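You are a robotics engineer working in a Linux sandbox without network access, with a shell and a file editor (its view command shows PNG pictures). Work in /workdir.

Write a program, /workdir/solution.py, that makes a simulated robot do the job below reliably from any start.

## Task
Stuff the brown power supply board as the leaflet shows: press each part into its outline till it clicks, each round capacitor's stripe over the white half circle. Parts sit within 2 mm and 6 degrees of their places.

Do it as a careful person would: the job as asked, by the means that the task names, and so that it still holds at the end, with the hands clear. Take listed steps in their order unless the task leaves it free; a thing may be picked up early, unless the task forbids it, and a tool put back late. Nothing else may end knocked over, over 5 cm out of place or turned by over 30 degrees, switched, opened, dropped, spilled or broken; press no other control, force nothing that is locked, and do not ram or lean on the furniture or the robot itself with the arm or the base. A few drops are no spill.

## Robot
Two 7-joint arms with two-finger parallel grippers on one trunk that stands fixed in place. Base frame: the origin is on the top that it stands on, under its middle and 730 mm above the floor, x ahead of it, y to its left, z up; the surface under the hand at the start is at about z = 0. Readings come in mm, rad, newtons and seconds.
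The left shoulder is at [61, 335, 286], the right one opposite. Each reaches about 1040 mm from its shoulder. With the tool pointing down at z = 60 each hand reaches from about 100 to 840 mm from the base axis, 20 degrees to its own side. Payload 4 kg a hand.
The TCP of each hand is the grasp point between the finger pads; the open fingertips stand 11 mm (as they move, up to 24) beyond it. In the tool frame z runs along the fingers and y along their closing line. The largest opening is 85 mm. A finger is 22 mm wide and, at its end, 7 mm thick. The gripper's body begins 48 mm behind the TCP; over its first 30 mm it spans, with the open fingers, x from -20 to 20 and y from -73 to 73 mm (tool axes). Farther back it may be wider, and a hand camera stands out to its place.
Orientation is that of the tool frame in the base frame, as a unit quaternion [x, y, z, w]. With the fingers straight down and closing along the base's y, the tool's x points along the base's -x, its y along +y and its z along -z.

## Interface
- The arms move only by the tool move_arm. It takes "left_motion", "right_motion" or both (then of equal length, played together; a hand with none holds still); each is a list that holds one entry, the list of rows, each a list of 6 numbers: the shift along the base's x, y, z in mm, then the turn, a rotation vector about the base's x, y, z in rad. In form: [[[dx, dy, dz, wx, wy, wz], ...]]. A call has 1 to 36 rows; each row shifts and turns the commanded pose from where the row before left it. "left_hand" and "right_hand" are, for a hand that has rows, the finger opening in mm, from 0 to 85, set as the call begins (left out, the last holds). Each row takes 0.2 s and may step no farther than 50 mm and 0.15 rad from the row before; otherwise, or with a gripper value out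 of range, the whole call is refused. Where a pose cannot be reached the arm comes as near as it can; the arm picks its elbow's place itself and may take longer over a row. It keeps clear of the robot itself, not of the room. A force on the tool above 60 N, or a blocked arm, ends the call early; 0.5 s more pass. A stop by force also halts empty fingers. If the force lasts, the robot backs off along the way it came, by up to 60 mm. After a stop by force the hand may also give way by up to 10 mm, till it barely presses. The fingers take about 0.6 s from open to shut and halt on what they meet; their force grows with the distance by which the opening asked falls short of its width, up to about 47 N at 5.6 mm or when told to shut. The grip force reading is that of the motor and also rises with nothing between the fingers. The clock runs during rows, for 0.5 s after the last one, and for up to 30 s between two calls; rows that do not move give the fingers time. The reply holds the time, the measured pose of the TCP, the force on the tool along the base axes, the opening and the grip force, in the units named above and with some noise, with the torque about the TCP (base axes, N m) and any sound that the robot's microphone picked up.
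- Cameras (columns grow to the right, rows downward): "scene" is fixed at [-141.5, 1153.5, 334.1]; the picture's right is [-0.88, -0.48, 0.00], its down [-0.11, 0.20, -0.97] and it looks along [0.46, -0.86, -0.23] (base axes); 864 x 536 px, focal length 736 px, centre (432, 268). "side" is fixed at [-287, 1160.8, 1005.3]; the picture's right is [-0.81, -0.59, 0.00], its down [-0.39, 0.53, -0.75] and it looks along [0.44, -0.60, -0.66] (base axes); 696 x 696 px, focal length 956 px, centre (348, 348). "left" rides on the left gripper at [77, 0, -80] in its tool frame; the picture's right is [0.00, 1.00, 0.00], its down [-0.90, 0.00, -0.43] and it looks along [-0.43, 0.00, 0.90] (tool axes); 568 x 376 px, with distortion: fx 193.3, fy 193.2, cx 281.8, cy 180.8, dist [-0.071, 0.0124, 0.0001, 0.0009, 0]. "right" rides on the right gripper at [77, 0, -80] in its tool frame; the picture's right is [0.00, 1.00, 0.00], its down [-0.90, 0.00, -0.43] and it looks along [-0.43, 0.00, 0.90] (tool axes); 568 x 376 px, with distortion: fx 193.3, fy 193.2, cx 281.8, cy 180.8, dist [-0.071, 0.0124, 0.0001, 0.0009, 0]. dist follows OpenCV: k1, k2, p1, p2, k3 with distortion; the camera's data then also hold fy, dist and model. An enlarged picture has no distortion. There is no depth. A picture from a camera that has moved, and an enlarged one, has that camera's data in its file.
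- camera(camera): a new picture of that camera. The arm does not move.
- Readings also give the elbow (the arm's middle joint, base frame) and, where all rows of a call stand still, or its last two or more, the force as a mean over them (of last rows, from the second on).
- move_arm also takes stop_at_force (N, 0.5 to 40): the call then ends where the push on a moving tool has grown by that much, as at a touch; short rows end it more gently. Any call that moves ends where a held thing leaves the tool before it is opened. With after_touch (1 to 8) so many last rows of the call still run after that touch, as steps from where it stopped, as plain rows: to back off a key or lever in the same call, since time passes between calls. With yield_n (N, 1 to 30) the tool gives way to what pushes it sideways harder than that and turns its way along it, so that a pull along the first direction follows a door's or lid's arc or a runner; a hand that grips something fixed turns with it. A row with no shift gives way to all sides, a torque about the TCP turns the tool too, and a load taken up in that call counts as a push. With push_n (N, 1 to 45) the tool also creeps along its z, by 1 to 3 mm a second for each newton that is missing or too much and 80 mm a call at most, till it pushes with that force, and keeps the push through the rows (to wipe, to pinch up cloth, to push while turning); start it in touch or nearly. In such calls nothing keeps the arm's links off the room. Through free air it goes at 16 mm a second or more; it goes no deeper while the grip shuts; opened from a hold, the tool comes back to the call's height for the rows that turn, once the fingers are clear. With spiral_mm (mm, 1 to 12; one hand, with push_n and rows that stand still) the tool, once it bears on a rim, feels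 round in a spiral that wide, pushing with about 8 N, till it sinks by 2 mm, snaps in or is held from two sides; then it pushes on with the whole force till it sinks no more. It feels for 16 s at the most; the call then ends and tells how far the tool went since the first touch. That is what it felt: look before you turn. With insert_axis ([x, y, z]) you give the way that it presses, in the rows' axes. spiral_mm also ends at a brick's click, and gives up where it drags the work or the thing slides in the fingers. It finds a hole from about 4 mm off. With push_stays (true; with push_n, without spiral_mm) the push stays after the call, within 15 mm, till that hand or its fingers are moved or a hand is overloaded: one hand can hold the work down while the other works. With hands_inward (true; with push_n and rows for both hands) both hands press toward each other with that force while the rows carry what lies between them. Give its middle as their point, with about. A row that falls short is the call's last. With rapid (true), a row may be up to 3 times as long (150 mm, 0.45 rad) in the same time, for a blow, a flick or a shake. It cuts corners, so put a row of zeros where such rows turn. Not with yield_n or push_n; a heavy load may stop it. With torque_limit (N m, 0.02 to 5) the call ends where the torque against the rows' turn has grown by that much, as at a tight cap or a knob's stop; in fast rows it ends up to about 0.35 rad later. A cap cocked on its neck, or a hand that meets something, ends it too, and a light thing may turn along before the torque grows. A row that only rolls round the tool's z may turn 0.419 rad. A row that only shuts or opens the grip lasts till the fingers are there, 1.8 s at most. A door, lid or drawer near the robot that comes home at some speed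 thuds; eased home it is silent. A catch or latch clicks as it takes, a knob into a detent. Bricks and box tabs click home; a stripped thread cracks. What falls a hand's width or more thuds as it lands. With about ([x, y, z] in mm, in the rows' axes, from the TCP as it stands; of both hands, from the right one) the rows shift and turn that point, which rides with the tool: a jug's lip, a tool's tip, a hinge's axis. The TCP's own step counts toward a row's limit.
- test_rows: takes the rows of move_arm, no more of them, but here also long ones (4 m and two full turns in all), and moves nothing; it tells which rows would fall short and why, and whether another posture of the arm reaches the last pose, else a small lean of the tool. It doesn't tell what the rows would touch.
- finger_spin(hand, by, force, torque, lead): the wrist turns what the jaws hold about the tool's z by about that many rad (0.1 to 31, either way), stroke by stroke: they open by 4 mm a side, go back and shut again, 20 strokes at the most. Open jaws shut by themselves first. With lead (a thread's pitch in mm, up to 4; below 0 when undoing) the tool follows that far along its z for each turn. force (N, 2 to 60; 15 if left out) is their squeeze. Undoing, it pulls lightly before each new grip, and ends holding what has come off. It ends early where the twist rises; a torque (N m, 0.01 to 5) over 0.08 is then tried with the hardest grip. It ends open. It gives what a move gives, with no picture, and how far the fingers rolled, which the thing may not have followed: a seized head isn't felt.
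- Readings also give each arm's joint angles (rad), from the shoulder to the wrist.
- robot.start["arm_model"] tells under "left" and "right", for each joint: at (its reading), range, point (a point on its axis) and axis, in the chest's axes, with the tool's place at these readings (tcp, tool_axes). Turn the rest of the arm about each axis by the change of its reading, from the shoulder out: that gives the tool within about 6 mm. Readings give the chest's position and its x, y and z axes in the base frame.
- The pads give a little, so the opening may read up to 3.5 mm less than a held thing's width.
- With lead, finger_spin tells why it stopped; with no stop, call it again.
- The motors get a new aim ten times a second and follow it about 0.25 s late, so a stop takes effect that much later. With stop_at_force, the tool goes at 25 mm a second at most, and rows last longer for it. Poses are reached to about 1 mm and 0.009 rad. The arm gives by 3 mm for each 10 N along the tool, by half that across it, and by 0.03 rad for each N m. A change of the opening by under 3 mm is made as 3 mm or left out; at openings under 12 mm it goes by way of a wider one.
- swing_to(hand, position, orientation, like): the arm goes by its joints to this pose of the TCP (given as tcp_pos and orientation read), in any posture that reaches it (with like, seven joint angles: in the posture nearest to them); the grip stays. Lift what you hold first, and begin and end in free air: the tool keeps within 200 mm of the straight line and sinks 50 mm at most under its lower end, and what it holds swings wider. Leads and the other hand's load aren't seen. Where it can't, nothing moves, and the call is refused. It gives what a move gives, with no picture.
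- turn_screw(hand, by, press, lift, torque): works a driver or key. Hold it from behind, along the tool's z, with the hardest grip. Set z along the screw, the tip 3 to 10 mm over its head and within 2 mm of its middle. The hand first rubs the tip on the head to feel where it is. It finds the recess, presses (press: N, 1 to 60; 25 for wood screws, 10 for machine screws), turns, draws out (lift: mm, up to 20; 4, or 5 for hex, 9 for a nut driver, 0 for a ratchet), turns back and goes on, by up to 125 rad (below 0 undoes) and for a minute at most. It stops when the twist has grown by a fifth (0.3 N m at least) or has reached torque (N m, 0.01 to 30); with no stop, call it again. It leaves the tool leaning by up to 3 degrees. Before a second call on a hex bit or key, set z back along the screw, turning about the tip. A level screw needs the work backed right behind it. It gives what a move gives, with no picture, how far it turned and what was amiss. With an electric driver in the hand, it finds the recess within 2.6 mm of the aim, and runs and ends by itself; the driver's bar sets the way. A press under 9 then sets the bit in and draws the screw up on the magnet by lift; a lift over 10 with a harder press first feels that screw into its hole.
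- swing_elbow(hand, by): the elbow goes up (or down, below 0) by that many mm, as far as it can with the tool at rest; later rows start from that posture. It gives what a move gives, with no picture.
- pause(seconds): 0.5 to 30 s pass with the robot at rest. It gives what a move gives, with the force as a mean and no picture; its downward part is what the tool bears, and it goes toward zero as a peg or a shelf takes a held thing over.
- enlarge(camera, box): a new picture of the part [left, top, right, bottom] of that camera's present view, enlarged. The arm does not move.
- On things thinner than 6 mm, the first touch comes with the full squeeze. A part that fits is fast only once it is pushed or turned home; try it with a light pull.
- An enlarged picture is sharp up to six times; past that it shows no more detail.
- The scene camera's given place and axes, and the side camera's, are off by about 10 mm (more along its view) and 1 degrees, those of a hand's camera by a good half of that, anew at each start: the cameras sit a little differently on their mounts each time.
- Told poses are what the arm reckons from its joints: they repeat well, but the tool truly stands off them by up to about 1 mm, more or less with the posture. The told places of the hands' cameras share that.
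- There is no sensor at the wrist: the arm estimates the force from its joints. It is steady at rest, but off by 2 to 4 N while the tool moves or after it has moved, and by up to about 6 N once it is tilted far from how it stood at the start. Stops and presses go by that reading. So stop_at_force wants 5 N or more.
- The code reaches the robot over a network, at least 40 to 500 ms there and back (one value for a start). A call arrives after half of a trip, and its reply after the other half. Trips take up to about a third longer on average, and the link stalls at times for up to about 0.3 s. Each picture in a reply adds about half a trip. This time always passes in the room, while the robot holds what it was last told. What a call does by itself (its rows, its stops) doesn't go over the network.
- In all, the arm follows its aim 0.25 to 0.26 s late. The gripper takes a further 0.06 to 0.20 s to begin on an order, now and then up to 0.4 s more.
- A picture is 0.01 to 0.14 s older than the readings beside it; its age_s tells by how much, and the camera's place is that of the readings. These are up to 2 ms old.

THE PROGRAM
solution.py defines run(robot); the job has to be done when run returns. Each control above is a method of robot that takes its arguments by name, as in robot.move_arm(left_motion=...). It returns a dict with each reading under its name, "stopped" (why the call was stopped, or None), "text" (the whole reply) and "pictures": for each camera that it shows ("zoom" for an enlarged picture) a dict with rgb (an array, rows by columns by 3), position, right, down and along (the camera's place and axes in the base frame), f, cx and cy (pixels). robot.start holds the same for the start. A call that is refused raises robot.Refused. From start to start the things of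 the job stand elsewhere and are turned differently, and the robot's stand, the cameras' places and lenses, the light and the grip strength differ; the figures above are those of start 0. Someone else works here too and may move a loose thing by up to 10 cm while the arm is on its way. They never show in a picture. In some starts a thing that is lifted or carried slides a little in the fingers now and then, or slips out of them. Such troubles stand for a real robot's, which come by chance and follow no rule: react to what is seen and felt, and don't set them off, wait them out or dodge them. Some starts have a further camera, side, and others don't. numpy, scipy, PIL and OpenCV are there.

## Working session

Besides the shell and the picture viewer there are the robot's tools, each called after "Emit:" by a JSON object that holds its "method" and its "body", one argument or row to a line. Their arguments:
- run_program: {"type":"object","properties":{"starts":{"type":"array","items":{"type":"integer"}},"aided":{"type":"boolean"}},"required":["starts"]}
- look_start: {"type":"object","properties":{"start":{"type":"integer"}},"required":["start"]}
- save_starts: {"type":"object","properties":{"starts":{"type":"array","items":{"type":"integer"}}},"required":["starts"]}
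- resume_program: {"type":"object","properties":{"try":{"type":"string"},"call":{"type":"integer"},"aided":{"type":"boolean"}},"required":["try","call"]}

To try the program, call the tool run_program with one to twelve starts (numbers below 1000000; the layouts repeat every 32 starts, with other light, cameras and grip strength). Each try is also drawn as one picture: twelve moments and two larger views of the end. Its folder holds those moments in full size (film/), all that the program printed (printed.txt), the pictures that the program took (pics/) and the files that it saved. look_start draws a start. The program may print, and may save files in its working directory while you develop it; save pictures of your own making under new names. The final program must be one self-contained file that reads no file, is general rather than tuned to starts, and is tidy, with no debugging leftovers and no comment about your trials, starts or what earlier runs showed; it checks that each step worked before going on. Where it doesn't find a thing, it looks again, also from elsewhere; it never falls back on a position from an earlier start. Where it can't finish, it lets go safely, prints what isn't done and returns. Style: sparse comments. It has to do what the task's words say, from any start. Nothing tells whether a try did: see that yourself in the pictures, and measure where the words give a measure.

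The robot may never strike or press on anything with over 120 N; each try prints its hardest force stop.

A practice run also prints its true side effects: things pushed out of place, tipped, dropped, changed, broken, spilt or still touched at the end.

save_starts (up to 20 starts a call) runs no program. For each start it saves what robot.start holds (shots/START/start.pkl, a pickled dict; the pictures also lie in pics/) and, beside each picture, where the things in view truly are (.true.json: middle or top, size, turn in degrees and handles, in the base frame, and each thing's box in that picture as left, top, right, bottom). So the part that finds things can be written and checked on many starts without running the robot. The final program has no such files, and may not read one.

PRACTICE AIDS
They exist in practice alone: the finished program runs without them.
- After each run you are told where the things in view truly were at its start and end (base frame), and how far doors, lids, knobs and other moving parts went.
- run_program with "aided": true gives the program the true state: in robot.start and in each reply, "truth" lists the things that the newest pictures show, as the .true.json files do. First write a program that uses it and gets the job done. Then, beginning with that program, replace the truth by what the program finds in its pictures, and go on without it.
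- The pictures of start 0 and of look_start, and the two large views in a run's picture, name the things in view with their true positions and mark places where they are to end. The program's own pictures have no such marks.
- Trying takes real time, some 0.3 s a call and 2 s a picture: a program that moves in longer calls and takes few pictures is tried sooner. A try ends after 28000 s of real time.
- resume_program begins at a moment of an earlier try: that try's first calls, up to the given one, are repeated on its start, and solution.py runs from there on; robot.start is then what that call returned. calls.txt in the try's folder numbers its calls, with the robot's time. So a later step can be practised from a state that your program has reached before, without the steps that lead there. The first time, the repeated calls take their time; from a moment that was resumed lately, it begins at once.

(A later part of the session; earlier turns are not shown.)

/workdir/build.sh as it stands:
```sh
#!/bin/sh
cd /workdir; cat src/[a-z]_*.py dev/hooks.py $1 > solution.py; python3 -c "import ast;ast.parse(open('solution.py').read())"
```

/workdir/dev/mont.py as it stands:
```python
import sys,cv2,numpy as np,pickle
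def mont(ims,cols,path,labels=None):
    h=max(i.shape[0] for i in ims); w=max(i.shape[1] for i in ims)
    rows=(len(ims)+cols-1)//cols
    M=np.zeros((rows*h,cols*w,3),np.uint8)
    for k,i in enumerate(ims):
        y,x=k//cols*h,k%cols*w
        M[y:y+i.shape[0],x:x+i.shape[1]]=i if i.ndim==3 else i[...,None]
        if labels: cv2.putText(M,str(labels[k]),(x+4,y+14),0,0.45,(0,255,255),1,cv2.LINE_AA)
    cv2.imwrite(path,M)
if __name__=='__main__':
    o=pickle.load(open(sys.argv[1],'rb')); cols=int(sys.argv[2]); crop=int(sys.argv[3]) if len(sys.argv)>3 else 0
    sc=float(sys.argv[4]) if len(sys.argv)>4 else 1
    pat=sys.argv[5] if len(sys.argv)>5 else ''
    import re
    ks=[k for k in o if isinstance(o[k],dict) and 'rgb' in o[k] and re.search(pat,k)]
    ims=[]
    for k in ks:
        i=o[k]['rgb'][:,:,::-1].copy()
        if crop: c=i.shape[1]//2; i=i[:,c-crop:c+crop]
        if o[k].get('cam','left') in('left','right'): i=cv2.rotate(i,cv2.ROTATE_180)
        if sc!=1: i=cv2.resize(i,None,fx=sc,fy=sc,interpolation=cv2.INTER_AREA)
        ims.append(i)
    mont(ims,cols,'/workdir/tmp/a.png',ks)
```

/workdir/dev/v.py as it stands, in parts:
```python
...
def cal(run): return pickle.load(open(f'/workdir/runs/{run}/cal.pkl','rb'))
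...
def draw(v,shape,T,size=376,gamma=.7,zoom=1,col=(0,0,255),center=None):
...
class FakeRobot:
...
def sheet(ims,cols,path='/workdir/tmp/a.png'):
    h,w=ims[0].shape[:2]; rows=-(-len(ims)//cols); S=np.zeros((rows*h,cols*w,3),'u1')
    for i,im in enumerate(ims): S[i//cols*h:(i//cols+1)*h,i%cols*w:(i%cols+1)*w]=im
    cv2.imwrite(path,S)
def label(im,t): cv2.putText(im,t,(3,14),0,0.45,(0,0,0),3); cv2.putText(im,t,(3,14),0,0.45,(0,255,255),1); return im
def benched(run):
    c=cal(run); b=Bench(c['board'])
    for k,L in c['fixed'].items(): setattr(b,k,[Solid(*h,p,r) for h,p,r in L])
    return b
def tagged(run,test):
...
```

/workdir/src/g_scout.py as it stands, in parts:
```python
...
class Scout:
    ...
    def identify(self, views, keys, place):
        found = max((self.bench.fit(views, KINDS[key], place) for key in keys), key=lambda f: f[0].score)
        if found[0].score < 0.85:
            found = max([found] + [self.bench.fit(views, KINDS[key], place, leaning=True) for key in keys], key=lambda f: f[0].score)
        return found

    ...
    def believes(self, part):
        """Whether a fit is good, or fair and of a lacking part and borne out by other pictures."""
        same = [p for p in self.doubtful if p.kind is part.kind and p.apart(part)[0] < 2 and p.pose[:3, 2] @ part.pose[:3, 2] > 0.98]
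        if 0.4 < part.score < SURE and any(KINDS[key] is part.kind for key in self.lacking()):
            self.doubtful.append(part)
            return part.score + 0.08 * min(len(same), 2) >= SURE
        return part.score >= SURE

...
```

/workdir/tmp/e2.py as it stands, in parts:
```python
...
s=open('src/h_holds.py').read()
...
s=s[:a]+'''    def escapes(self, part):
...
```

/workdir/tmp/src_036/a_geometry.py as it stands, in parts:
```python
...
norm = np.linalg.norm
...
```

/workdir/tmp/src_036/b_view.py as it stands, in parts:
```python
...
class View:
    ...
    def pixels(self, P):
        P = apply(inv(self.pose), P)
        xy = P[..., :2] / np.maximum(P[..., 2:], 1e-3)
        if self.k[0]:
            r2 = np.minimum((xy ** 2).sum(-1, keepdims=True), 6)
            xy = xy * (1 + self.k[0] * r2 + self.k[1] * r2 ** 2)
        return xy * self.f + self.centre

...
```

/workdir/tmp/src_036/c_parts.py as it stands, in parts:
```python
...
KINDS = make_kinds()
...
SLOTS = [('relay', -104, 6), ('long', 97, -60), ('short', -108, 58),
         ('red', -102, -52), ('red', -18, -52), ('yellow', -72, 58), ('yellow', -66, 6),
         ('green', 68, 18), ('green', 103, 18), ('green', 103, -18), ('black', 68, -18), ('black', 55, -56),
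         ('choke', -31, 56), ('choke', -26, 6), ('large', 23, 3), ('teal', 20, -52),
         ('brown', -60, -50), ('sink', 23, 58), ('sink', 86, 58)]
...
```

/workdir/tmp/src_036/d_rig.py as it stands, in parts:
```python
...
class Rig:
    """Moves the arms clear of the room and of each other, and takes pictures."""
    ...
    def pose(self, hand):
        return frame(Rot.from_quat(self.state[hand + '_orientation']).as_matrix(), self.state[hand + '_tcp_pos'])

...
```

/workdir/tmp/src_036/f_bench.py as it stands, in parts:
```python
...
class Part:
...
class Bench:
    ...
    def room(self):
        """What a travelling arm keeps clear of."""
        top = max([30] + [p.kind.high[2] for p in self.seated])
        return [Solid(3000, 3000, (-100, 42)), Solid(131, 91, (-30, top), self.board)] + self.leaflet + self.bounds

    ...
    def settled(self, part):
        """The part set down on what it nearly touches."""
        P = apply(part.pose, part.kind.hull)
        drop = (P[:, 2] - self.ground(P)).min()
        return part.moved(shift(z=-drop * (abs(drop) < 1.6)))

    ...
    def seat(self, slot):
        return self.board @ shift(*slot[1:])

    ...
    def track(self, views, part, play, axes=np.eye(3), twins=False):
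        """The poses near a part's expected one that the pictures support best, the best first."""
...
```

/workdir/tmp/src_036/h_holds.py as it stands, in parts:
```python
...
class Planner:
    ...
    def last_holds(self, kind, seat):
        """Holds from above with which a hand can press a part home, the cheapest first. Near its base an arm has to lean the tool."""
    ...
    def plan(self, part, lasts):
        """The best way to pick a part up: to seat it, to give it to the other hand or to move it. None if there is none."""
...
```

```bash
cd /workdir && grep -vE "^ push" runs/038_start52/log.txt | cut -c1-210 | head -90; cat src/h_holds.py
```

```text
lacking ['large'] # 0 t 2508.4
stand the right arm was stopped: stopped (right hand): the held thing left the tool; the commanded pose is now the measured one
inspect clue 1 yellow 1.14 342.3 291.6 41.3 ['yellow', 'large'] [342.33 291.58  41.3 ] large score 0.80 lead 0.16 3 [348.87 287.44  45.42] [ 0.   -1.   -0.07] 2536
== ('large', 23, 3) 2536 large [348.87 287.44  45.42] left give cost 1.0 w 35.4 gap 4.5 [-1.  0. -0.] down [ 0.01 -0.07 -1.  ]
hover score 1.02 [-0.17  0.3   0.13] 0.9 #22
approach left [ 0.15 -0.32 -0.15] 0.32 [-1.7 -1.4 -0.5] False
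grip left 35.4 35.3 39.3 [-1.6 -0.8  0.1]
measure left 1 score 0.95 lead 0.24 [-3.63 -1.9  -2.74] 0.6 #34
measure left 2 score 0.91 lead 0.24 [-0.21 -0.34 -0.26] 0.3 #41
approach right [-0.02 -0.22 -0.11] 0.38 [ 1.  -0.5  2.1] False
grip right 29.0 29.2 40.1 [ 0.7 -1.2  1.9]
measure right 1 score 1.01 lead 1.01 [-0.    0.56 -0.11] 0.7 #50
load right score 0.85 [0.  0.3] [ 0.04 -0.01 -0.01] #54
approach right [ 0.31  0.07 -0.34] 0.35 [-0.6  0.   1.3] False
drop [-0.34 -0.22  1.14] [0.5 1.9 1.7] False 
seated True score 0.94 lead 0.94 [ 0.05 -0.06  0.11] 0.4 twist -0.1 #65
== ('teal', 20, -52) 2638 teal [470.36 226.12   9.44] left give cost 1.6 w 21.0 gap 4.5 [1. 0. 0.] down [ 0.06 -0.05 -1.  ]
hover score 1.40 [-0.26  0.19  0.06] 0.3 #71
approach left [-0.14 -0.02 -0.23] 0.2 [ 0.1  0.6 -0.2] False
grip left 21.0 20.9 39.9 [-1.1 -0.6 -0.3]
measure left 1 score 0.93 lead 0.20 [-0.02 -0.03  0.32] 0.6 #82
measure left 2 score 0.93 lead 0.18 [ 0.35 -0.5  -0.1 ] 0.3 #88
approach right [0.14 0.34 0.45] 0.3 [ 1.2 -1.1  2.3] False
grip right 7.5 8.5 39.8 [ 1.3 -0.7  2.2]
measure right 1 score 0.96 lead 0.96 [-0.31 -0.06 -0.01] 0.5 #97
refused right [ 0.25  0.33 -0.09  2.31 -1.34  0.74 -2.43] [ 1.24  0.98 -0.    0.82 -0.    1.34  0.33] it found no way there; nothing moved
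load right score 0.53 [0.1 0.3] [-0.03 -0.06 -0.  ] #101
approach right [ 0.04  0.04 -0.17] 0.07 [-0.8  1.1  0.2] False
drop [-0.34  0.1   1.57] [0.4 1.2 3.6] False 
spiral [-0.05  0.    1.58] [0.  2.6 2.1] [' first touch: [0.5, -0.8, 0.1]'] t hand): it sank and bears again, or is held from two sid 
seated True score 0.82 lead 0.82 [0.01 0.1  0.06] 0.3 twist 0.2 #113
== ('brown', -60, -50) 2751 brown [ 401.03 -241.86   12.53] right give cost 1.9 w 24.9 gap 4.5 [ 1.   -0.09  0.  ] down [-0.48 -0.13 -0.87]
hover score 1.32 [ 0.18 -0.26 -0.12] 0.1 #118
approach right [-0.41  0.24  0.37] 0.4 [-0.2  2.   1. ] False
grip right 24.9 24.8 39.9 [0.1 2.  1.5]
measure right 1 score 1.08 lead 0.09 [-0.86  0.93 -0.36] 4.1 #129
measure right 2 score 1.38 lead 0.38 [-0.44  0.39  0.22] 0.8 #135
approach left [0.1  0.19 0.12] 0.24 [1.6 1.4 2.1] False
grip left 25.0 24.8 39.5 [1.  2.3 1.2]
measure left 1 score 1.36 lead 0.37 [ 0.41 -0.51  0.11] 0.3 #144
load left score 1.61 [0.  0.3] [-0.01 -0.01  0.02] #146
approach left [0.26 0.   0.58] 0.22 [-1.4  0.7 -0.2] False
drop [ 0.13 -0.4   1.23] [-4.3  1.4  2.1] False 
load left score 1.39 [0.1 0.3] [0.05 0.02 0.02] #150
twist -0.0
seated True score 1.60 lead 0.39 [-0.38  0.08  0.07] 0.5 twist -0.5 #156
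== ('sink', 23, 58) 2840 sink [ 300.23 -189.6     7.53] right give cost 1.3 w 40.0 gap 4.5 [-1.  0.  0.] down [-0.   -0.01 -1.  ]
hover score 1.09 [ 0.26  0.11 -0.02] 0.6 #162
approach right [0.66 0.17 0.4 ] 0.39 [-1.2  2.1  2.1] False
grip right 40.0 40.0 40.3 [-1.2  2.1  2.1]
measure right 1 score 0.98 lead 0.22 [-0.61  0.31  0.17] 1.2 #172
measure right 2 score 0.90 lead 0.18 [-0.11  0.69 -0.15] 0.6 #179
approach left [ 0.55  0.11 -0.04] 0.34 [0.3 1.1 1.2] False
grip left 15.0 14.8 39.8 [0.7 1.5 0.9]
measure left 1 score 0.70 lead 0.21 [ 0.71 -0.05 -0.32] 1.1 #188
TROUBLE 2904 the left arm was stopped: stopped (left hand): the held thing left the tool; the commanded pose is now the measured one
inspect clue 1 dark 1.29 195.6 133.0 11.0 ['black', 'choke', 'teal', 'sink'] [195.65 133.02  11.  ] sink score 0.94 lead 0.40 3 [200.66 134.43   7.66] [-0.   -1.   -0.01] 2940
== ('sink', 23, 58) 2940 sink [167.02 308.71   7.51] right give cost 2.0 w 40.0 gap 4.5 [1. 0. 0.] down [-0.19  0.46 -0.87]
hover score 1.08 [ 0.1  -0.09 -0.02] 0.5 #215
approach right [0.08 0.1  0.72] 0.28 [-0.1  1.1  0.7] False
grip right 40.0 40.0 39.8 [-0.4  1.2  0.5]
measure right 1 score 0.86 lead 0.20 [ 0.14  0.4  -0.11] 1.1 #225
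measure right 2 score 0.84 lead 0.19 [-0.39 -0.09  0.37] 0.4 #231
approach left [-0.36 -0.16 -0.  ] 0.57 [1.  2.9 0.8] False
grip left 40.0 40.0 39.4 [0.2 2.9 1.4]
measure left 1 score 0.95 lead 0.95 [ 0.16 -0.07 -0.46] 0.2 #240
TROUBLE 3024 the left arm was stopped: stopped (left hand): the held thing left the tool; the commanded pose is now the measured one
inspect clue 1 dark 1.47 180.5 95.7 11.0 ['black', 'choke', 'teal', 'sink'] [180.46  95.73  11.  ] sink score 0.92 lead 0.38 3 [160.42 100.65   7.68] [ 0.   -1.   -0.01] 3073
== ('sink', 23, 58) 3073 sink [200.66 134.43   7.66] right give cost 1.4 w 40.0 gap 4.5 [1. 0. 0.] down [-0.01 -0.   -1.  ]
hover score 1.04 [-0.24  0.35  0.11] 0.3 #270
approach right [ 0.42 -0.79 -0.29] 0.25 [-0.5  0.8  1.5] False
grip right 40.0 40.0 39.7 [-0.8  1.2  1.7]
measure right 1 score 0.84 lead 0.28 [-1.65  1.68  0.13] 4.5 #281
measure right 2 score 0.77 lead 0.23 [-0.06  0.08  0.46] 0.3 #287
approach left [0.23 0.65 0.07] 0.32 [-0.1  3.6  1.1] False
grip left 15.0 15.1 40.0 [0.  4.6 1.1]
measure left 1 score 0.70 lead 0.70 [ 0.61  0.45 -0.26] 0.9 #296
load left score 0.56 [0.1 0.3] [-0.01  0.13 -0.  ] #300
approach left [ 0.34 -0.21 -0.31] 0.18 [-0.9 -0.3 -0.2] False
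drop [ 0.05 -0.36  1.41] [-1.7  0.8  2.2] True 
seated True score 0.74 lead 0.74 [-0.19  0.27  0.11] 0.5 twist 0.5 #312
== ('sink', 86, 58) 3174 sink [160.42 100.65   7.68] right give cost 1.4 w 40.0 gap 4.5 [1. 0. 0.] down [-0.   -0.01 -1.  ]
hover score 0.99 [-0.17  0.11  0.03] 0.7 #317
approach right [-0.2   0.03  0.39] 0.58 [0. 1. 1.] False
grip right 40.0 40.0 39.6 [0.2 0.8 1.1]
measure right 1 score 0.86 lead 0.29 [-0.59  0.39 -0.25] 1.6 #328
measure right 2 score 0.76 lead 0.21 [-0.17  0.14  0.44] 0.2 #334
approach left [ 0.38  0.11 -0.6 ] 0.33 [1.1 0.7 1.2] False
grip left 15.0 15.1 39.7 [0.3 1.8 0.9]
measure left 1 score 0.73 lead 0.73 [ 0.56  0.07 -0.71] 0.9 #343


# Choosing how to hold a part

COARSE, FINE = (np.vstack([s.points(step * (1 + i)) for i, s in enumerate(finger_solids(0)[:4:2])]) - fingertip(0) * Z
                for step in (11, 2.5))
FLIPS = turn(Z, [0, 180])


class Hold:
    """The pose of a tool in the frame of a part, the part's width there, and the gap beside each finger as it comes."""

    def __init__(self, pose, width, cost, gap=4.0, **more):
        self.pose, self.width, self.cost, self.gap, self.opening = pose, width, cost, gap, width + 2 * gap
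        self.__dict__.update(more)

    def gaps(self, solids, part_pose=np.eye(4)):
        """How far the fingers and the rest of the hand keep from some solids."""
        body = np.vstack([s.points(8 if i < 4 else 16) for i, s in enumerate(hand_solids(self.opening)[4:])])
        return [clearance(solids, apply(part_pose @ self.pose, P), 12).min() for P in (finger_cloud(FINE, self.width, self.gap), body)]


def finger_cloud(points, width, gap):
    width = np.asarray(width)[..., None, None]
    P = points + Y * (width / 2 + gap * (points[:, 1:2] > 3)) + Z * fingertip(width)
    return np.concatenate([P, P * [1, -1, 1]], -2)


def lowest_tip(T):
    """The middle of the lowest part of the shut fingertips, for some poses of the tool."""
    tips = apply(T, grid([-11, 11], [-7, 7], [fingertip(0)]))
    low = tips[..., 2:] < tips[..., 2:].min(-2, keepdims=True) + 1
    return (tips * low).sum(-2) / low.sum(-2)


def risk(gap, usual):
    return np.where(gap > 0.35 * usual, (usual / np.clip(gap, 0.1, 3 * usual)) ** 2, np.inf)


def holds(kind, R, sway=99):
    """The holds with the tool turned by R: their poses, widths, costs for how little the pads bear on, and where they bear."""
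    hull = kind.hull @ R
    low, high = hull.min(0), hull.max(0)
    tips = np.c_[kind.pins, np.full(len(kind.pins), 0.3 - PIN)] @ R * [1, 0, 1]
    cells = np.vstack([grid(np.arange(low[0] + 0.4, high[0]), [0], np.arange(low[2] + 0.4, high[2])), tips])
    enter, leave = np.array([piece.span(cells @ R.T, R[:, 1]) for piece in kind.pieces]).transpose(1, 0, 2)
    sides = np.array([np.where(leave > enter, side, -99).max(0) for side in (leave, -enter)], 'f4')
    cells, sides = cells[sides[0] > -99][:, ::2].astype('f4'), sides[:, sides[0] > -99]
    sway = int(min(sway, (high[0] - low[0]) / 2 + 7))
    spots = grid(kind.middle @ R[:, 0] + np.arange(-sway, sway + 1), np.arange(low[2] + 3, min(high[2] + 3, low[2] + 34))).astype('f4')
    bite = np.minimum(11 - np.abs(cells[:, 0] - spots[:, :1]), spots[:, 1:] - cells[:, 1])
    faces, middles, spreads, bites = [], [], [], []
    for side in sides:
        faces.append(np.where(bite > -1, side, -99).max(1))
        touch = ((bite > 1) & (side > faces[-1][:, None] - 0.35)).astype('f4')
        bites.append((touch * bite).max(1))
        touch /= touch.sum(1, keepdims=True) + 1e-6
        middles.append(touch @ cells)
        spreads.append(np.sqrt(np.maximum(touch @ (cells ** 2).sum(1) - (middles[-1] ** 2).sum(1), 0)))
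    askew = np.maximum(norm(middles[0] - middles[1], axis=1) - np.ptp(spreads, axis=0), 0)
    cost = (3 / np.clip(np.min(bites, 0), 0.1, 10)) ** 2 + (1.6 / (np.mean(spreads, 0) + 0.3)) ** 2 + np.minimum(askew / 2.5, 1.7) ** 2
    good = (cost < 8) & (faces[0] + faces[1] > 6.5)
    width, centre = (faces[0] + faces[1])[good], (faces[0] - faces[1])[good] / 2
    poses = frame(R, np.c_[spots[good, 0], centre, spots[good, 1] - fingertip(width)] @ R.T)
    return poses, width, cost[good], np.insert(np.mean(middles, 0)[good], 1, centre, 1) @ R.T


def pick_turns(part):
    """Turns of the tool in the frame of a lying part, each with a cost; the dear ones grip it askew."""
    kind, down = part.kind, -part.pose[2, :3]
    closings = [(X, 0), (Y, 0), (Z, 2)]
    if kind.round:
        level = unit(np.cross(Z, down + 1e-6 * Y))
        closings = [(turn(Z, a)[:3, :3] @ level, 0) for a in range(0, 180, 15)] + closings[2:]
    closings += [(c @ part.pose[:3, :3], 5) for c in slant(range(0, 180, 12), 90)]
    found = []
    for closing, cost in closings:
        square = [a for a in np.r_[np.eye(3), -np.eye(3)] if abs(a @ closing) < 1e-3 and a @ down > 0.57]
        steep = turn(closing, [0, 15, -15, 30, -30, 45, -45])[:, :3, :3] @ unit(down - closing * (down @ closing))
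        for way in square + [a for a in steep if a @ down > 0.57 and all(a @ b < 0.995 for b in square)]:
            found.append((cost + 3 * (1 - way @ down) + 0.15 * (np.abs(way).max() < 0.999), aimed(way, closing)[:3, :3]))
    return sorted(found, key=lambda f: f[0])


class Planner:
    def __init__(self, rig, bench):
        self.rig, self.bench = rig, bench

    def entries(self, hand, goals, way=None, backs=(70, 100, 135), beyond=3, ease=0):
        """For each goal of the tool, a posture to come from along the tool or another way, and its cost.
        With ease, the arm may come nearer to its limits than a plan may."""
        rig, goals = self.rig, np.reshape(goals, (-1, 1, 4, 4))
        way = goals[..., :3, 2] if way is None else way
        Q, cost = rig.postures(hand, frame(None, -np.array(backs)[:, None] * way) @ goals, travel=0.2)
        Q, cost = Q.reshape(len(goals), -1, 7), cost.reshape(len(goals), -1) + np.arange(len(backs))
        Q, cost = Q[np.arange(len(Q)), cost.argmin(1)], cost.min(1)
        some = np.isfinite(cost)
        if some.any():
            ends, ok = rig.chain[hand].solve((frame(None, beyond * way) @ goals)[some], Q[some], 0.08 - ease / 3, 12)
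            ok &= (np.abs(ends - Q[some]).max(1) < 0.9 + ease) & (ends[:, 3] > 0.5 - ease) & (rig.gaps(hand, ends, at_work=True) > 5)
            cost[some] += np.where(ok, 8 * np.maximum(0.8 - ends[:, 3], 0), np.inf)
        return Q, cost

    def last_holds(self, kind, seat):
        """Holds from above with which a hand can press a part home, the cheapest first. Near its base an arm has to lean the tool."""
        around = [s for p in self.bench.seated for s in p.solids] + [self.bench.fixture[0].moved(shift(z=1.5))]
        leans, found = np.array([0, 9, -9, 17, -17, 25, -25]), []
        turns = (turn(Z, range(0, 360, 30 if kind.round else 90)) @ turn(X, 180))[:, None] @ turn(Y, leans)
        for hand in HANDS:
            efforts = self.entries(hand, seat @ shift(z=kind.high[2] / 2) @ turns @ shift(z=-23), -Z, (100, 140), 14)[1]
            for options, costs in zip(turns, 0.06 * efforts.reshape(len(turns), -1) + (leans / 22) ** 2):
                if np.isinf(costs.min()):
                    continue
                poses, widths, cost, bearing = holds(kind, options[costs.argmin(), :3, :3], sway=7)
                gap = clearance(around, apply(seat @ poses, finger_cloud(COARSE, widths, 2.5)), 12).min(1)
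                cost = cost + costs.min() + risk(gap, 2.2) + (norm(bearing[:, :2] - kind.middle[:2], axis=1) / 4) ** 2
                cost = cost + (((kind.middle - poses[:, :3, 3]) * poses[:, :3, 0]).sum(1) / 14) ** 2
                height = (poses[:, :3, 3] * poses[:, :3, 2]).sum(1) + fingertip(widths)
                height = height / poses[:, 2, 2]
                best = {round(height[i]): i for i in np.argsort(-cost) if np.isfinite(cost[i])}
                found += [Hold(flip @ poses[i], widths[i], cost[i], hand=hand, seat=seat @ flip, height=height[i])
                          for i in best.values() for flip in FLIPS[:2 - kind.keyed]]
        return sorted(found, key=lambda h: h.cost)

    def takings(self, first, lasts):
        """The best of the last holds that keep clear of the giving hand's hold, each with its cost and the postures to meet in."""
        giver = [s.moved(first.pose) for opening in (first.width, first.width + 9) for s in hand_solids(opening)]
        lasts, found = [h for h in lasts if h.hand != first.hand], []
        if lasts:
            poses, widths, cost = (np.array([getattr(h, key) for h in lasts]) for key in ('pose', 'width', 'cost'))
            cost = cost + risk(clearance(giver[:6], apply(poses, finger_cloud(COARSE, widths, 4)), 12).min(1), 1.0)
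            for i in np.argsort(cost)[:min(12, np.isfinite(cost).sum())]:
                fingers, body = lasts[i].gaps(giver)
                found.append((lasts[i].cost + risk(fingers, 1.0) + risk(body, 4), lasts[i]))
        return sorted([f for f in found if np.isfinite(f[0])], key=lambda f: f[0])

    def meeting(self, first, last):
        """Where one hand can offer a part to the other one: the giver's posture, or None."""
        rig, side = self.rig, 1 if last.hand == 'right' else -1
        ways = slant(side * np.array([50, 90, 130]), [25, 45, 65, 90])
        turns = (aimed(ways, X + 0.1 * Z)[:, None] @ turn(Z, range(0, 360, 20)) @ frame(last.pose[:3, :3].T)).reshape(-1, 4, 4)
        giving, taking = turns[:, :3, :3] @ first.pose[:3, 2], turns[:, :3, :3] @ last.pose[:3, 2]
        cost = 2 * norm(unit(taking - giving) - side * Y, axis=1) + 2 * np.maximum(giving[:, 2] + 0.5, 0)
        turns, cost = turns[np.argsort(cost)[:30]], np.sort(cost)[:30]
        for place in [self.bench.clearing + 165 * Z, (320, -10, 165), (340, 0, 240), (400, -60, 300)]:
            poses = shift(*place) @ turns
            giver, giving = rig.postures(first.hand, poses @ first.pose, margin=18, travel=0.2)
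            taker, taking = self.entries(last.hand, poses @ last.pose, backs=(75,))
            for i in np.argsort(cost + giving + taking)[:6]:
                if np.isfinite(giving[i] + taking[i]) and rig.gaps(last.hand, taker[i], giver[i])[0] > 3:
                    return giver[i]
        return None

    def way_out(self, part, hold):
        """A direction in which a gripped part comes free, and its cost."""
        around = self.bench.solids([part])
        P = apply(part.pose, np.vstack([part.kind.faces[::3, :3], apply(hold.pose, finger_cloud(COARSE, hold.width, 0))]))
        ways = np.r_[[Z, -(part.pose @ hold.pose)[:3, 2]], -slant(range(0, 360, 30), [25, 55, 85])]
        legs = np.array([(3, 0), (7, 0), (12, 0), (18, 0), (25, 0), (25, 8), (25, 18), (25, 30)])
        before = np.minimum(clearance(around, P, 3), 1.0)
        moved = P + (legs[:, :1] * ways[:, None] + legs[:, 1:] * Z)[:, :, None]
        scrape = np.maximum(before - clearance(around, moved, 3), 0).max((1, 2))
        cost = np.maximum(scrape - 0.5, 0) + 0.5 * (1 - ways[:, 2])
        return ways[cost.argmin()], cost.min()

    def slides(self, part, hold):
        """Shifts of a gripped part along an edge of the board, either way as far as it and the hand seem to run free."""
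        around, P = self.bench.solids([part]), apply(part.pose, part.kind.faces[::3, :3])
        before = np.minimum(clearance(around, P, 3), 1.0)

        def free(by):
            return (before - clearance(around, P + by, 3)).max() < 1.5 and min(hold.gaps(around, shift(*by) @ part.pose)) > -0.5

        def run(way):
            return list(takewhile(free, np.outer(np.arange(1, 11) * 12.5, way)))[1::2]

        outward = [edge * np.sign(edge @ (part.middle - self.bench.board[:3, 3])) for edge in self.bench.plane[:3, :2].T]
        return max((run(edge) + run(-edge) for edge in outward), key=len)

    def picks(self, part, lasts, R, base):
        """The most promising picks with one turn of the tool."""
        bench, found = self.bench, []
        poses, widths, cost, _ = holds(part.kind, R)
        above = apply(part.pose @ poses, finger_cloud(COARSE[COARSE[:, 2] > -1], widths, 2))[..., 2].min(1) > 0.5
        poses, widths, cost = poses[above], widths[above], cost[above]
        around, gaps = bench.solids([part]) + [bench.table.moved(shift(z=-1))], np.array([4.5, 2.5, 1.3])
        room = np.array([risk(clearance(around, apply(part.pose @ poses, finger_cloud(COARSE, widths, g)), 5).min(1), 1.4) for g in gaps])
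        choice = (room + (1.3 / gaps[:, None]) ** 2).argmin(0)
        room = room[choice, np.arange(len(poses))]
        cost = cost + base + room + (1.3 / gaps[choice]) ** 2
        if not np.isfinite(cost).any():
            return found
        top = apply(poses, finger_cloud(COARSE[COARSE[:, 2] > -15], widths, 0))[..., 2].max(1)
        for hand in HANDS:
            onward = {'move': 0 * top + 3.5 + 3 * part.moves}
            if base < 2:
                onward['give'] = np.min([h.cost + risk(h.height - top, 1.0) for h in lasts if h.hand != hand] + [top + np.inf], 0)
            for flip, effort in zip(FLIPS, self.entries(hand, part.pose @ poses[cost.argmin()] @ FLIPS)[1]):
                for aim, more in onward.items():
                    total = cost + more + 0.06 * effort
                    best = np.argsort(total)[:np.isfinite(total).sum()]
                    best = best[np.sort(np.unique(top[best].round(), return_index=True)[1])][:3]
                    found += [Hold(poses[i] @ flip, widths[i], total[i], gaps[choice[i]], hand=hand, aim=aim, room=room[i], onward=more[i])
                              for i in best]
        return found

    def complete(self, part, pick, lasts, limit):
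        """Checks a pick closely and adds what that shows to its cost, as long as this keeps under a limit."""
        goal = part.pose @ pick.pose
        fingers, body = pick.gaps(self.bench.solids([part]) + [self.bench.table.moved(shift(z=-1))], part.pose)
        pick.cost += risk(fingers, 1.4) - pick.room + risk(body, 3)
        pick.cost += sum(4 for hand, T in part.tried if hand == pick.hand and max(apart(T, goal)) < 12)
        if pick.cost < limit:
            (pick.entry,), (effort,) = self.entries(pick.hand, goal)
            pick.out, scrape = self.way_out(part, pick)
            pick.cost += scrape + 0.01 * effort
        if pick.cost < limit and pick.aim == 'give':
            rest, pick.cost = pick.cost - pick.onward, np.inf
            for cost, last in self.takings(pick, lasts)[:4]:
                if rest + cost < limit and self.meeting(pick, last) is not None:
                    pick.cost = rest + cost
                    break

    def plan(self, part, lasts):
        """The best way to pick a part up: to seat it, to give it to the other hand or to move it. None if there is none."""
        best, limit, turns = None, 40, pick_turns(part)
        found = [Hold(h.pose, h.width, h.cost, gap, hand=h.hand, aim='seat', room=-(1.3 / gap) ** 2, seat=h.seat)
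                 for h in lasts if part.pose[2, :3] @ h.pose[:3, 2] < -0.7 for gap in (4.5, 2.5)]
        for low, high, enough in [(0, 0.1, 3.2), (0.1, 4.9, 8), (4.9, 99, 99)]:
            found += [p for base, R in turns if low <= base + 1e-6 < high for p in self.picks(part, lasts, R, base)]
            for pick in sorted(found, key=lambda p: p.cost)[:250]:
                if pick.cost < limit:
                    self.complete(part, pick, lasts, limit)
                if pick.cost < limit:
                    best, limit = pick, pick.cost - 0.15
            found = []
            if best and best.cost < enough + 1.5 * (best.aim == 'move'):
                break
        return best

    def offer(self, first, lasts):
        for _, last in self.takings(first, lasts)[:6]:
            posture = self.meeting(first, last)
            if posture is not None:
                return posture
        raise Trouble('the other hand cannot take a part')

    def taking(self, first, lasts, part):
        """The best hold with which the other hand can take a part as it is offered, and the posture to come from."""
        rig, options = self.rig, []
        for cost, last in self.takings(first, lasts):
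            (entry,), (effort,) = self.entries(last.hand, part.pose @ last.pose, backs=(75,))
            if np.isfinite(effort) and rig.gaps(last.hand, entry, rig.joints(first.hand))[0] > 0:
                away = max(apart(rig.pose(last.hand), part.pose @ last.pose @ shift(z=-75))) > 12
                options.append((cost + 0.03 * effort + 0.5 * away, last, entry))
        return min(options, key=lambda o: o[0])[1:] if options else (None, None)

    def resting(self, hand):
        """A pose for a held part on a free spot that both hands reach, and the posture to come from."""
        bench, load = self.bench, self.rig.holding(hand)
        kind, along = load.kind, load.pose[2, :3]
        downs = np.array([Z, -Z, unit(along * [1, 1, 0] + 1e-6 * X)] if kind.round else [Z, -Z, X, -X, Y, -Y])
        down = downs[np.argmax(downs @ along - 0.3 * (downs[:, 2] < -0.9))]
        turns = turn(Z, range(0, 360, 30)) @ turn(X, 180) @ inv(aimed(down, X + 0.3 * Y + 0.2 * Z))
        spots = bench.clearing + grid(np.arange(-70, 230, 20), np.arange(-140, 160, 20), [0])
        ring = spots[:, None] + 50 * slant(range(0, 360, 30), 90)
        spots = spots + bench.ground(spots)[:, None] * Z
        level = np.abs(bench.ground(ring) - spots[:, 2:]).max(1) < 1
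        free = clearance([s for s in bench.solids() if s not in bench.pads], spots + 15 * Z, 90)
        cost = norm(spots - bench.clearing - 70 * X, axis=1) - 4 * free + 300 * ~level + 12 * spots[:, 2] + RANDOM.uniform(0, 20, len(spots))
        for spot in spots[np.argsort(cost)[:12]]:
            poses = np.array([kind.rested(T, spot) for T in turns])
            entries, effort = self.entries(hand, poses @ inv(load.pose), -Z)
            if np.isfinite(effort.min()):
                return poses[effort.argmin()], entries[effort.argmin()]
        raise Trouble('there is no spot to lay a part on')

    def escapes(self, part):
        """Shifts that take a lying part toward free space, each in its own direction, and their costs."""
        around, P = self.bench.solids([part]), apply(part.pose, part.kind.faces[::3, :3])
        shifts = slant(range(0, 360, 10), 90)[:, None] * np.arange(10, 100, 10)[:, None]
        P = P[P[:, 2] >= part.middle[2]]
        scrape = (np.minimum(clearance(around, P, 3), 1.0) - clearance(around, P + shifts[:, :, None], 3)).max(2)
        halo = part.middle + (part.kind.reach + 8) * slant(range(0, 360, 20), [90, 120, 150])
        cramped = 1 - np.clip(clearance(around, halo + shifts[:, :, None], 4), 0, 4).mean(2) / 4
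        cost = 25 * cramped + np.maximum(scrape - 1, 0).cumsum(1) + np.abs(norm(shifts, axis=2) - 30) / 30
        cost = cost - unit(shifts) @ unit(self.bench.clearing - part.middle) + RANDOM.uniform(0, part.moves, (len(shifts), 1))
        return shifts[np.arange(len(shifts)), cost.argmin(1)], cost.min(1)

    def dragging(self, part):
        """How shut fingers can drag a part toward free space: the hand, its pose on the part, the posture to come from, and the shift."""
        around, (shifts, costs) = self.bench.solids([part]), self.escapes(part)
        top, aside = np.r_[part.middle[:2], apply(part.pose, part.kind.hull)[:, 2].max()], grid(range(-12, 13, 6), range(-12, 13, 6), [0])
        turns = aimed(np.r_[[-Z], slant(range(0, 360, 45), [20, 35])], X)[:, None] @ turn(Z, range(0, 360, 30))
        turns, fingers = turns.reshape(-1, 4, 4), finger_cloud(COARSE, 0, 0)
        goals = (frame(None, top + aside)[:, None] @ frame(None, -lowest_tip(turns)) @ turns).reshape(-1, 4, 4)
        clouds = apply(goals, fingers)
        cost = risk(clearance(around, clouds, 8).min(1), 2) + 10 * (1 + goals[:, 2, 2]) + norm(aside, axis=1).repeat(len(turns)) / 6
        cost[part.solids[0].distance(clouds - 1.5 * Z).min(1) > -0.5] = np.inf
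        some, ways = np.argsort(cost * RANDOM.uniform(1, 3, len(cost)))[:300], np.argsort(costs)[:8]
        gaps = [np.min([clearance(around, clouds[some] + share * by, 3).min(1) for share in np.linspace(0.1, 1, 7)], 0) for by in shifts[ways]]
        cost, options = cost[some] + costs[ways, None] + 2 * (3 - np.array(gaps)), []
        for hand in HANDS:
            entries, effort = self.entries(hand, goals[some], -Z)
            way, best = np.unravel_index(np.argmin(cost + 0.1 * effort), cost.shape)
            options.append((cost[way, best] + 0.1 * effort[best], hand, goals[some[best]], entries[best], shifts[ways[way]]))
        cost, *best = min(options, key=lambda o: o[0])
        if np.isinf(cost):
            raise Trouble(f'a {part.kind.name} is out of reach')
        return best
```

```bash
cd /workdir && export OMP_NUM_THREADS=1 OPENBLAS_NUM_THREADS=1 && cat > dev/t53.py <<'E'
exec(open('/workdir/dev/v.py').read())
run='038_start52'
G=tagged(run,lambda d:True)
b=benched(run)
p=Part(KINDS['black'],b.seat(('black',68,-18)))
ims=[]
for t,V in G.items():
    for v in V:
        uv=v.pixels(p.middle); far=norm(p.middle-v.pose[:3,3])
        if 30<uv[0]<538 and 30<uv[1]<346 and v.f/far>1.5:
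            ims.append((v.n,label(draw(v,p.kind,p.pose,size=260,zoom=0.9),'%d %s'%(v.n,t[:12]))))
ims.sort(key=lambda x:x[0]); print([n for n,_ in ims])
sheet([i for _,i in ims[:20]],5)
E
python3 dev/t53.py; ls runs | tail -4
```

```text
[5, 10, 15, 22, 54, 65, 101, 193, 239, 245, 347]
036_start53
036_start68
036_start70
038_start52
```

View /workdir/tmp/a.png

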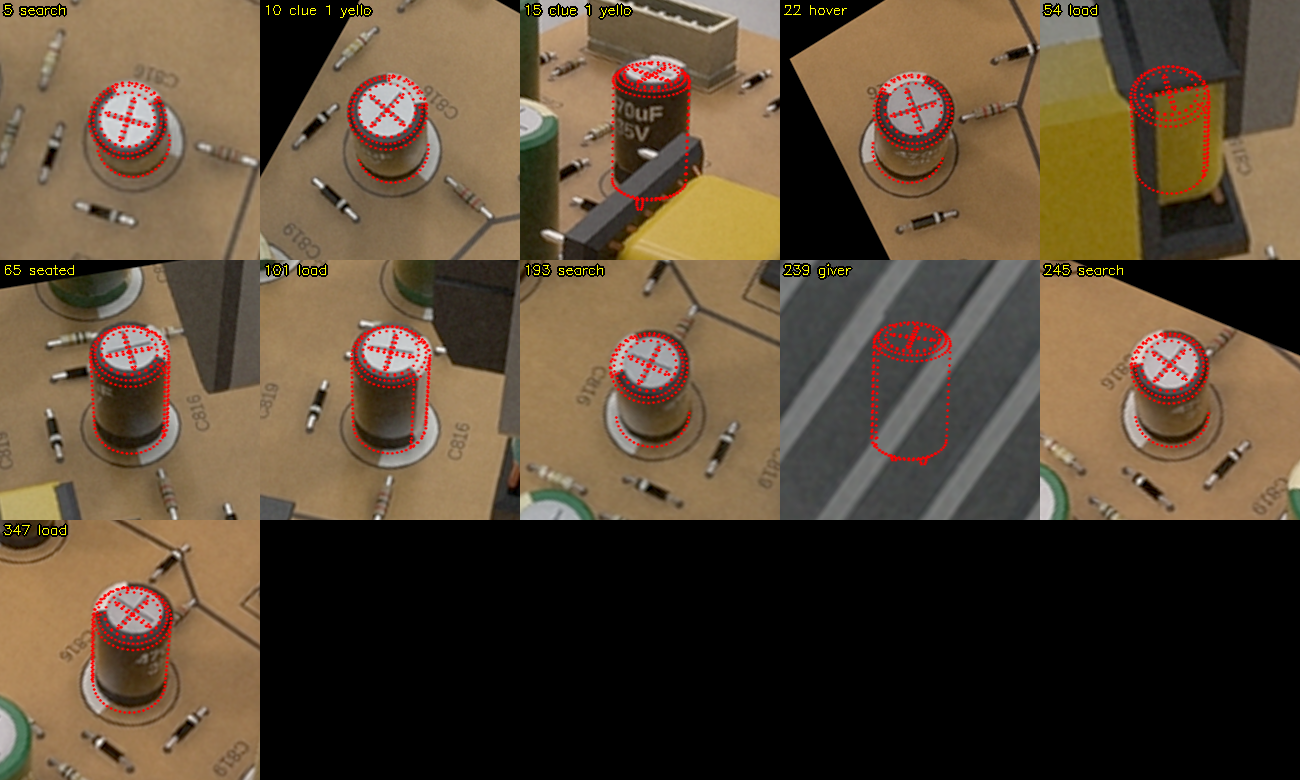

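```bash
cd /workdir && export OMP_NUM_THREADS=1 OPENBLAS_NUM_THREADS=1 && ./build.sh && cat > dev/t54.py <<'E'
exec(open('/workdir/dev/v.py').read())
run='036_start52'
G=tagged(run,lambda d:d['n']>1170 and d['n']<1300)
b=benched(run)
b.seated=[Part(KINDS[s[0]],b.seat(s)) for s in SLOTS[:14]]
sc=Scout(None,b)
for t in [t for t in G if t.startswith('clue')][:6]:
    V=G[t]; place=np.array(t.split()[4:],float)
    p=b.settled(sc.identify(V,['large','yellow'],place)[0]); ok=sc.believes(p); print(t,round(p.score,2),ok)
    if ok: last=p
b.loose=[last]
rig=Rig(FakeRobot(52)); rig.mount=cal(run)['mount']; rig.room=b.room(); pl=Planner(rig,b)
h=pl.plan(last,pl.last_holds(last.kind,b.seat(SLOTS[14]))); print(h.hand,h.aim,h.cost,h.width,h.gap)
for V in list(G.values())[3:8]:
    v=V[0]; v.slack=0.05; print(round(b.track([v],last,(1.3,1.3,.5,1.5,1.5,2.5))[0].score,2))
E
python3 dev/t54.py
```

```text
clue 1 any 1.35 343.0 281.4 41.3 0.52 False
clue 2 yellow 0.50 338.3 277.0 41.3 0.59 True
clue 1 yellow 2.09 356.9 269.5 41.3 0.53 True
clue 2 yellow 1.18 337.9 269.8 41.3 0.47 True
clue 3 copper 1.05 363.9 279.5 41.3 0.49 True
clue 4 any 2.94 356.1 267.5 41.3 0.4 False
left give 1.0260337155297863 32.0 4.5
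0.72
0.55
0.67
0.59
0.79
```

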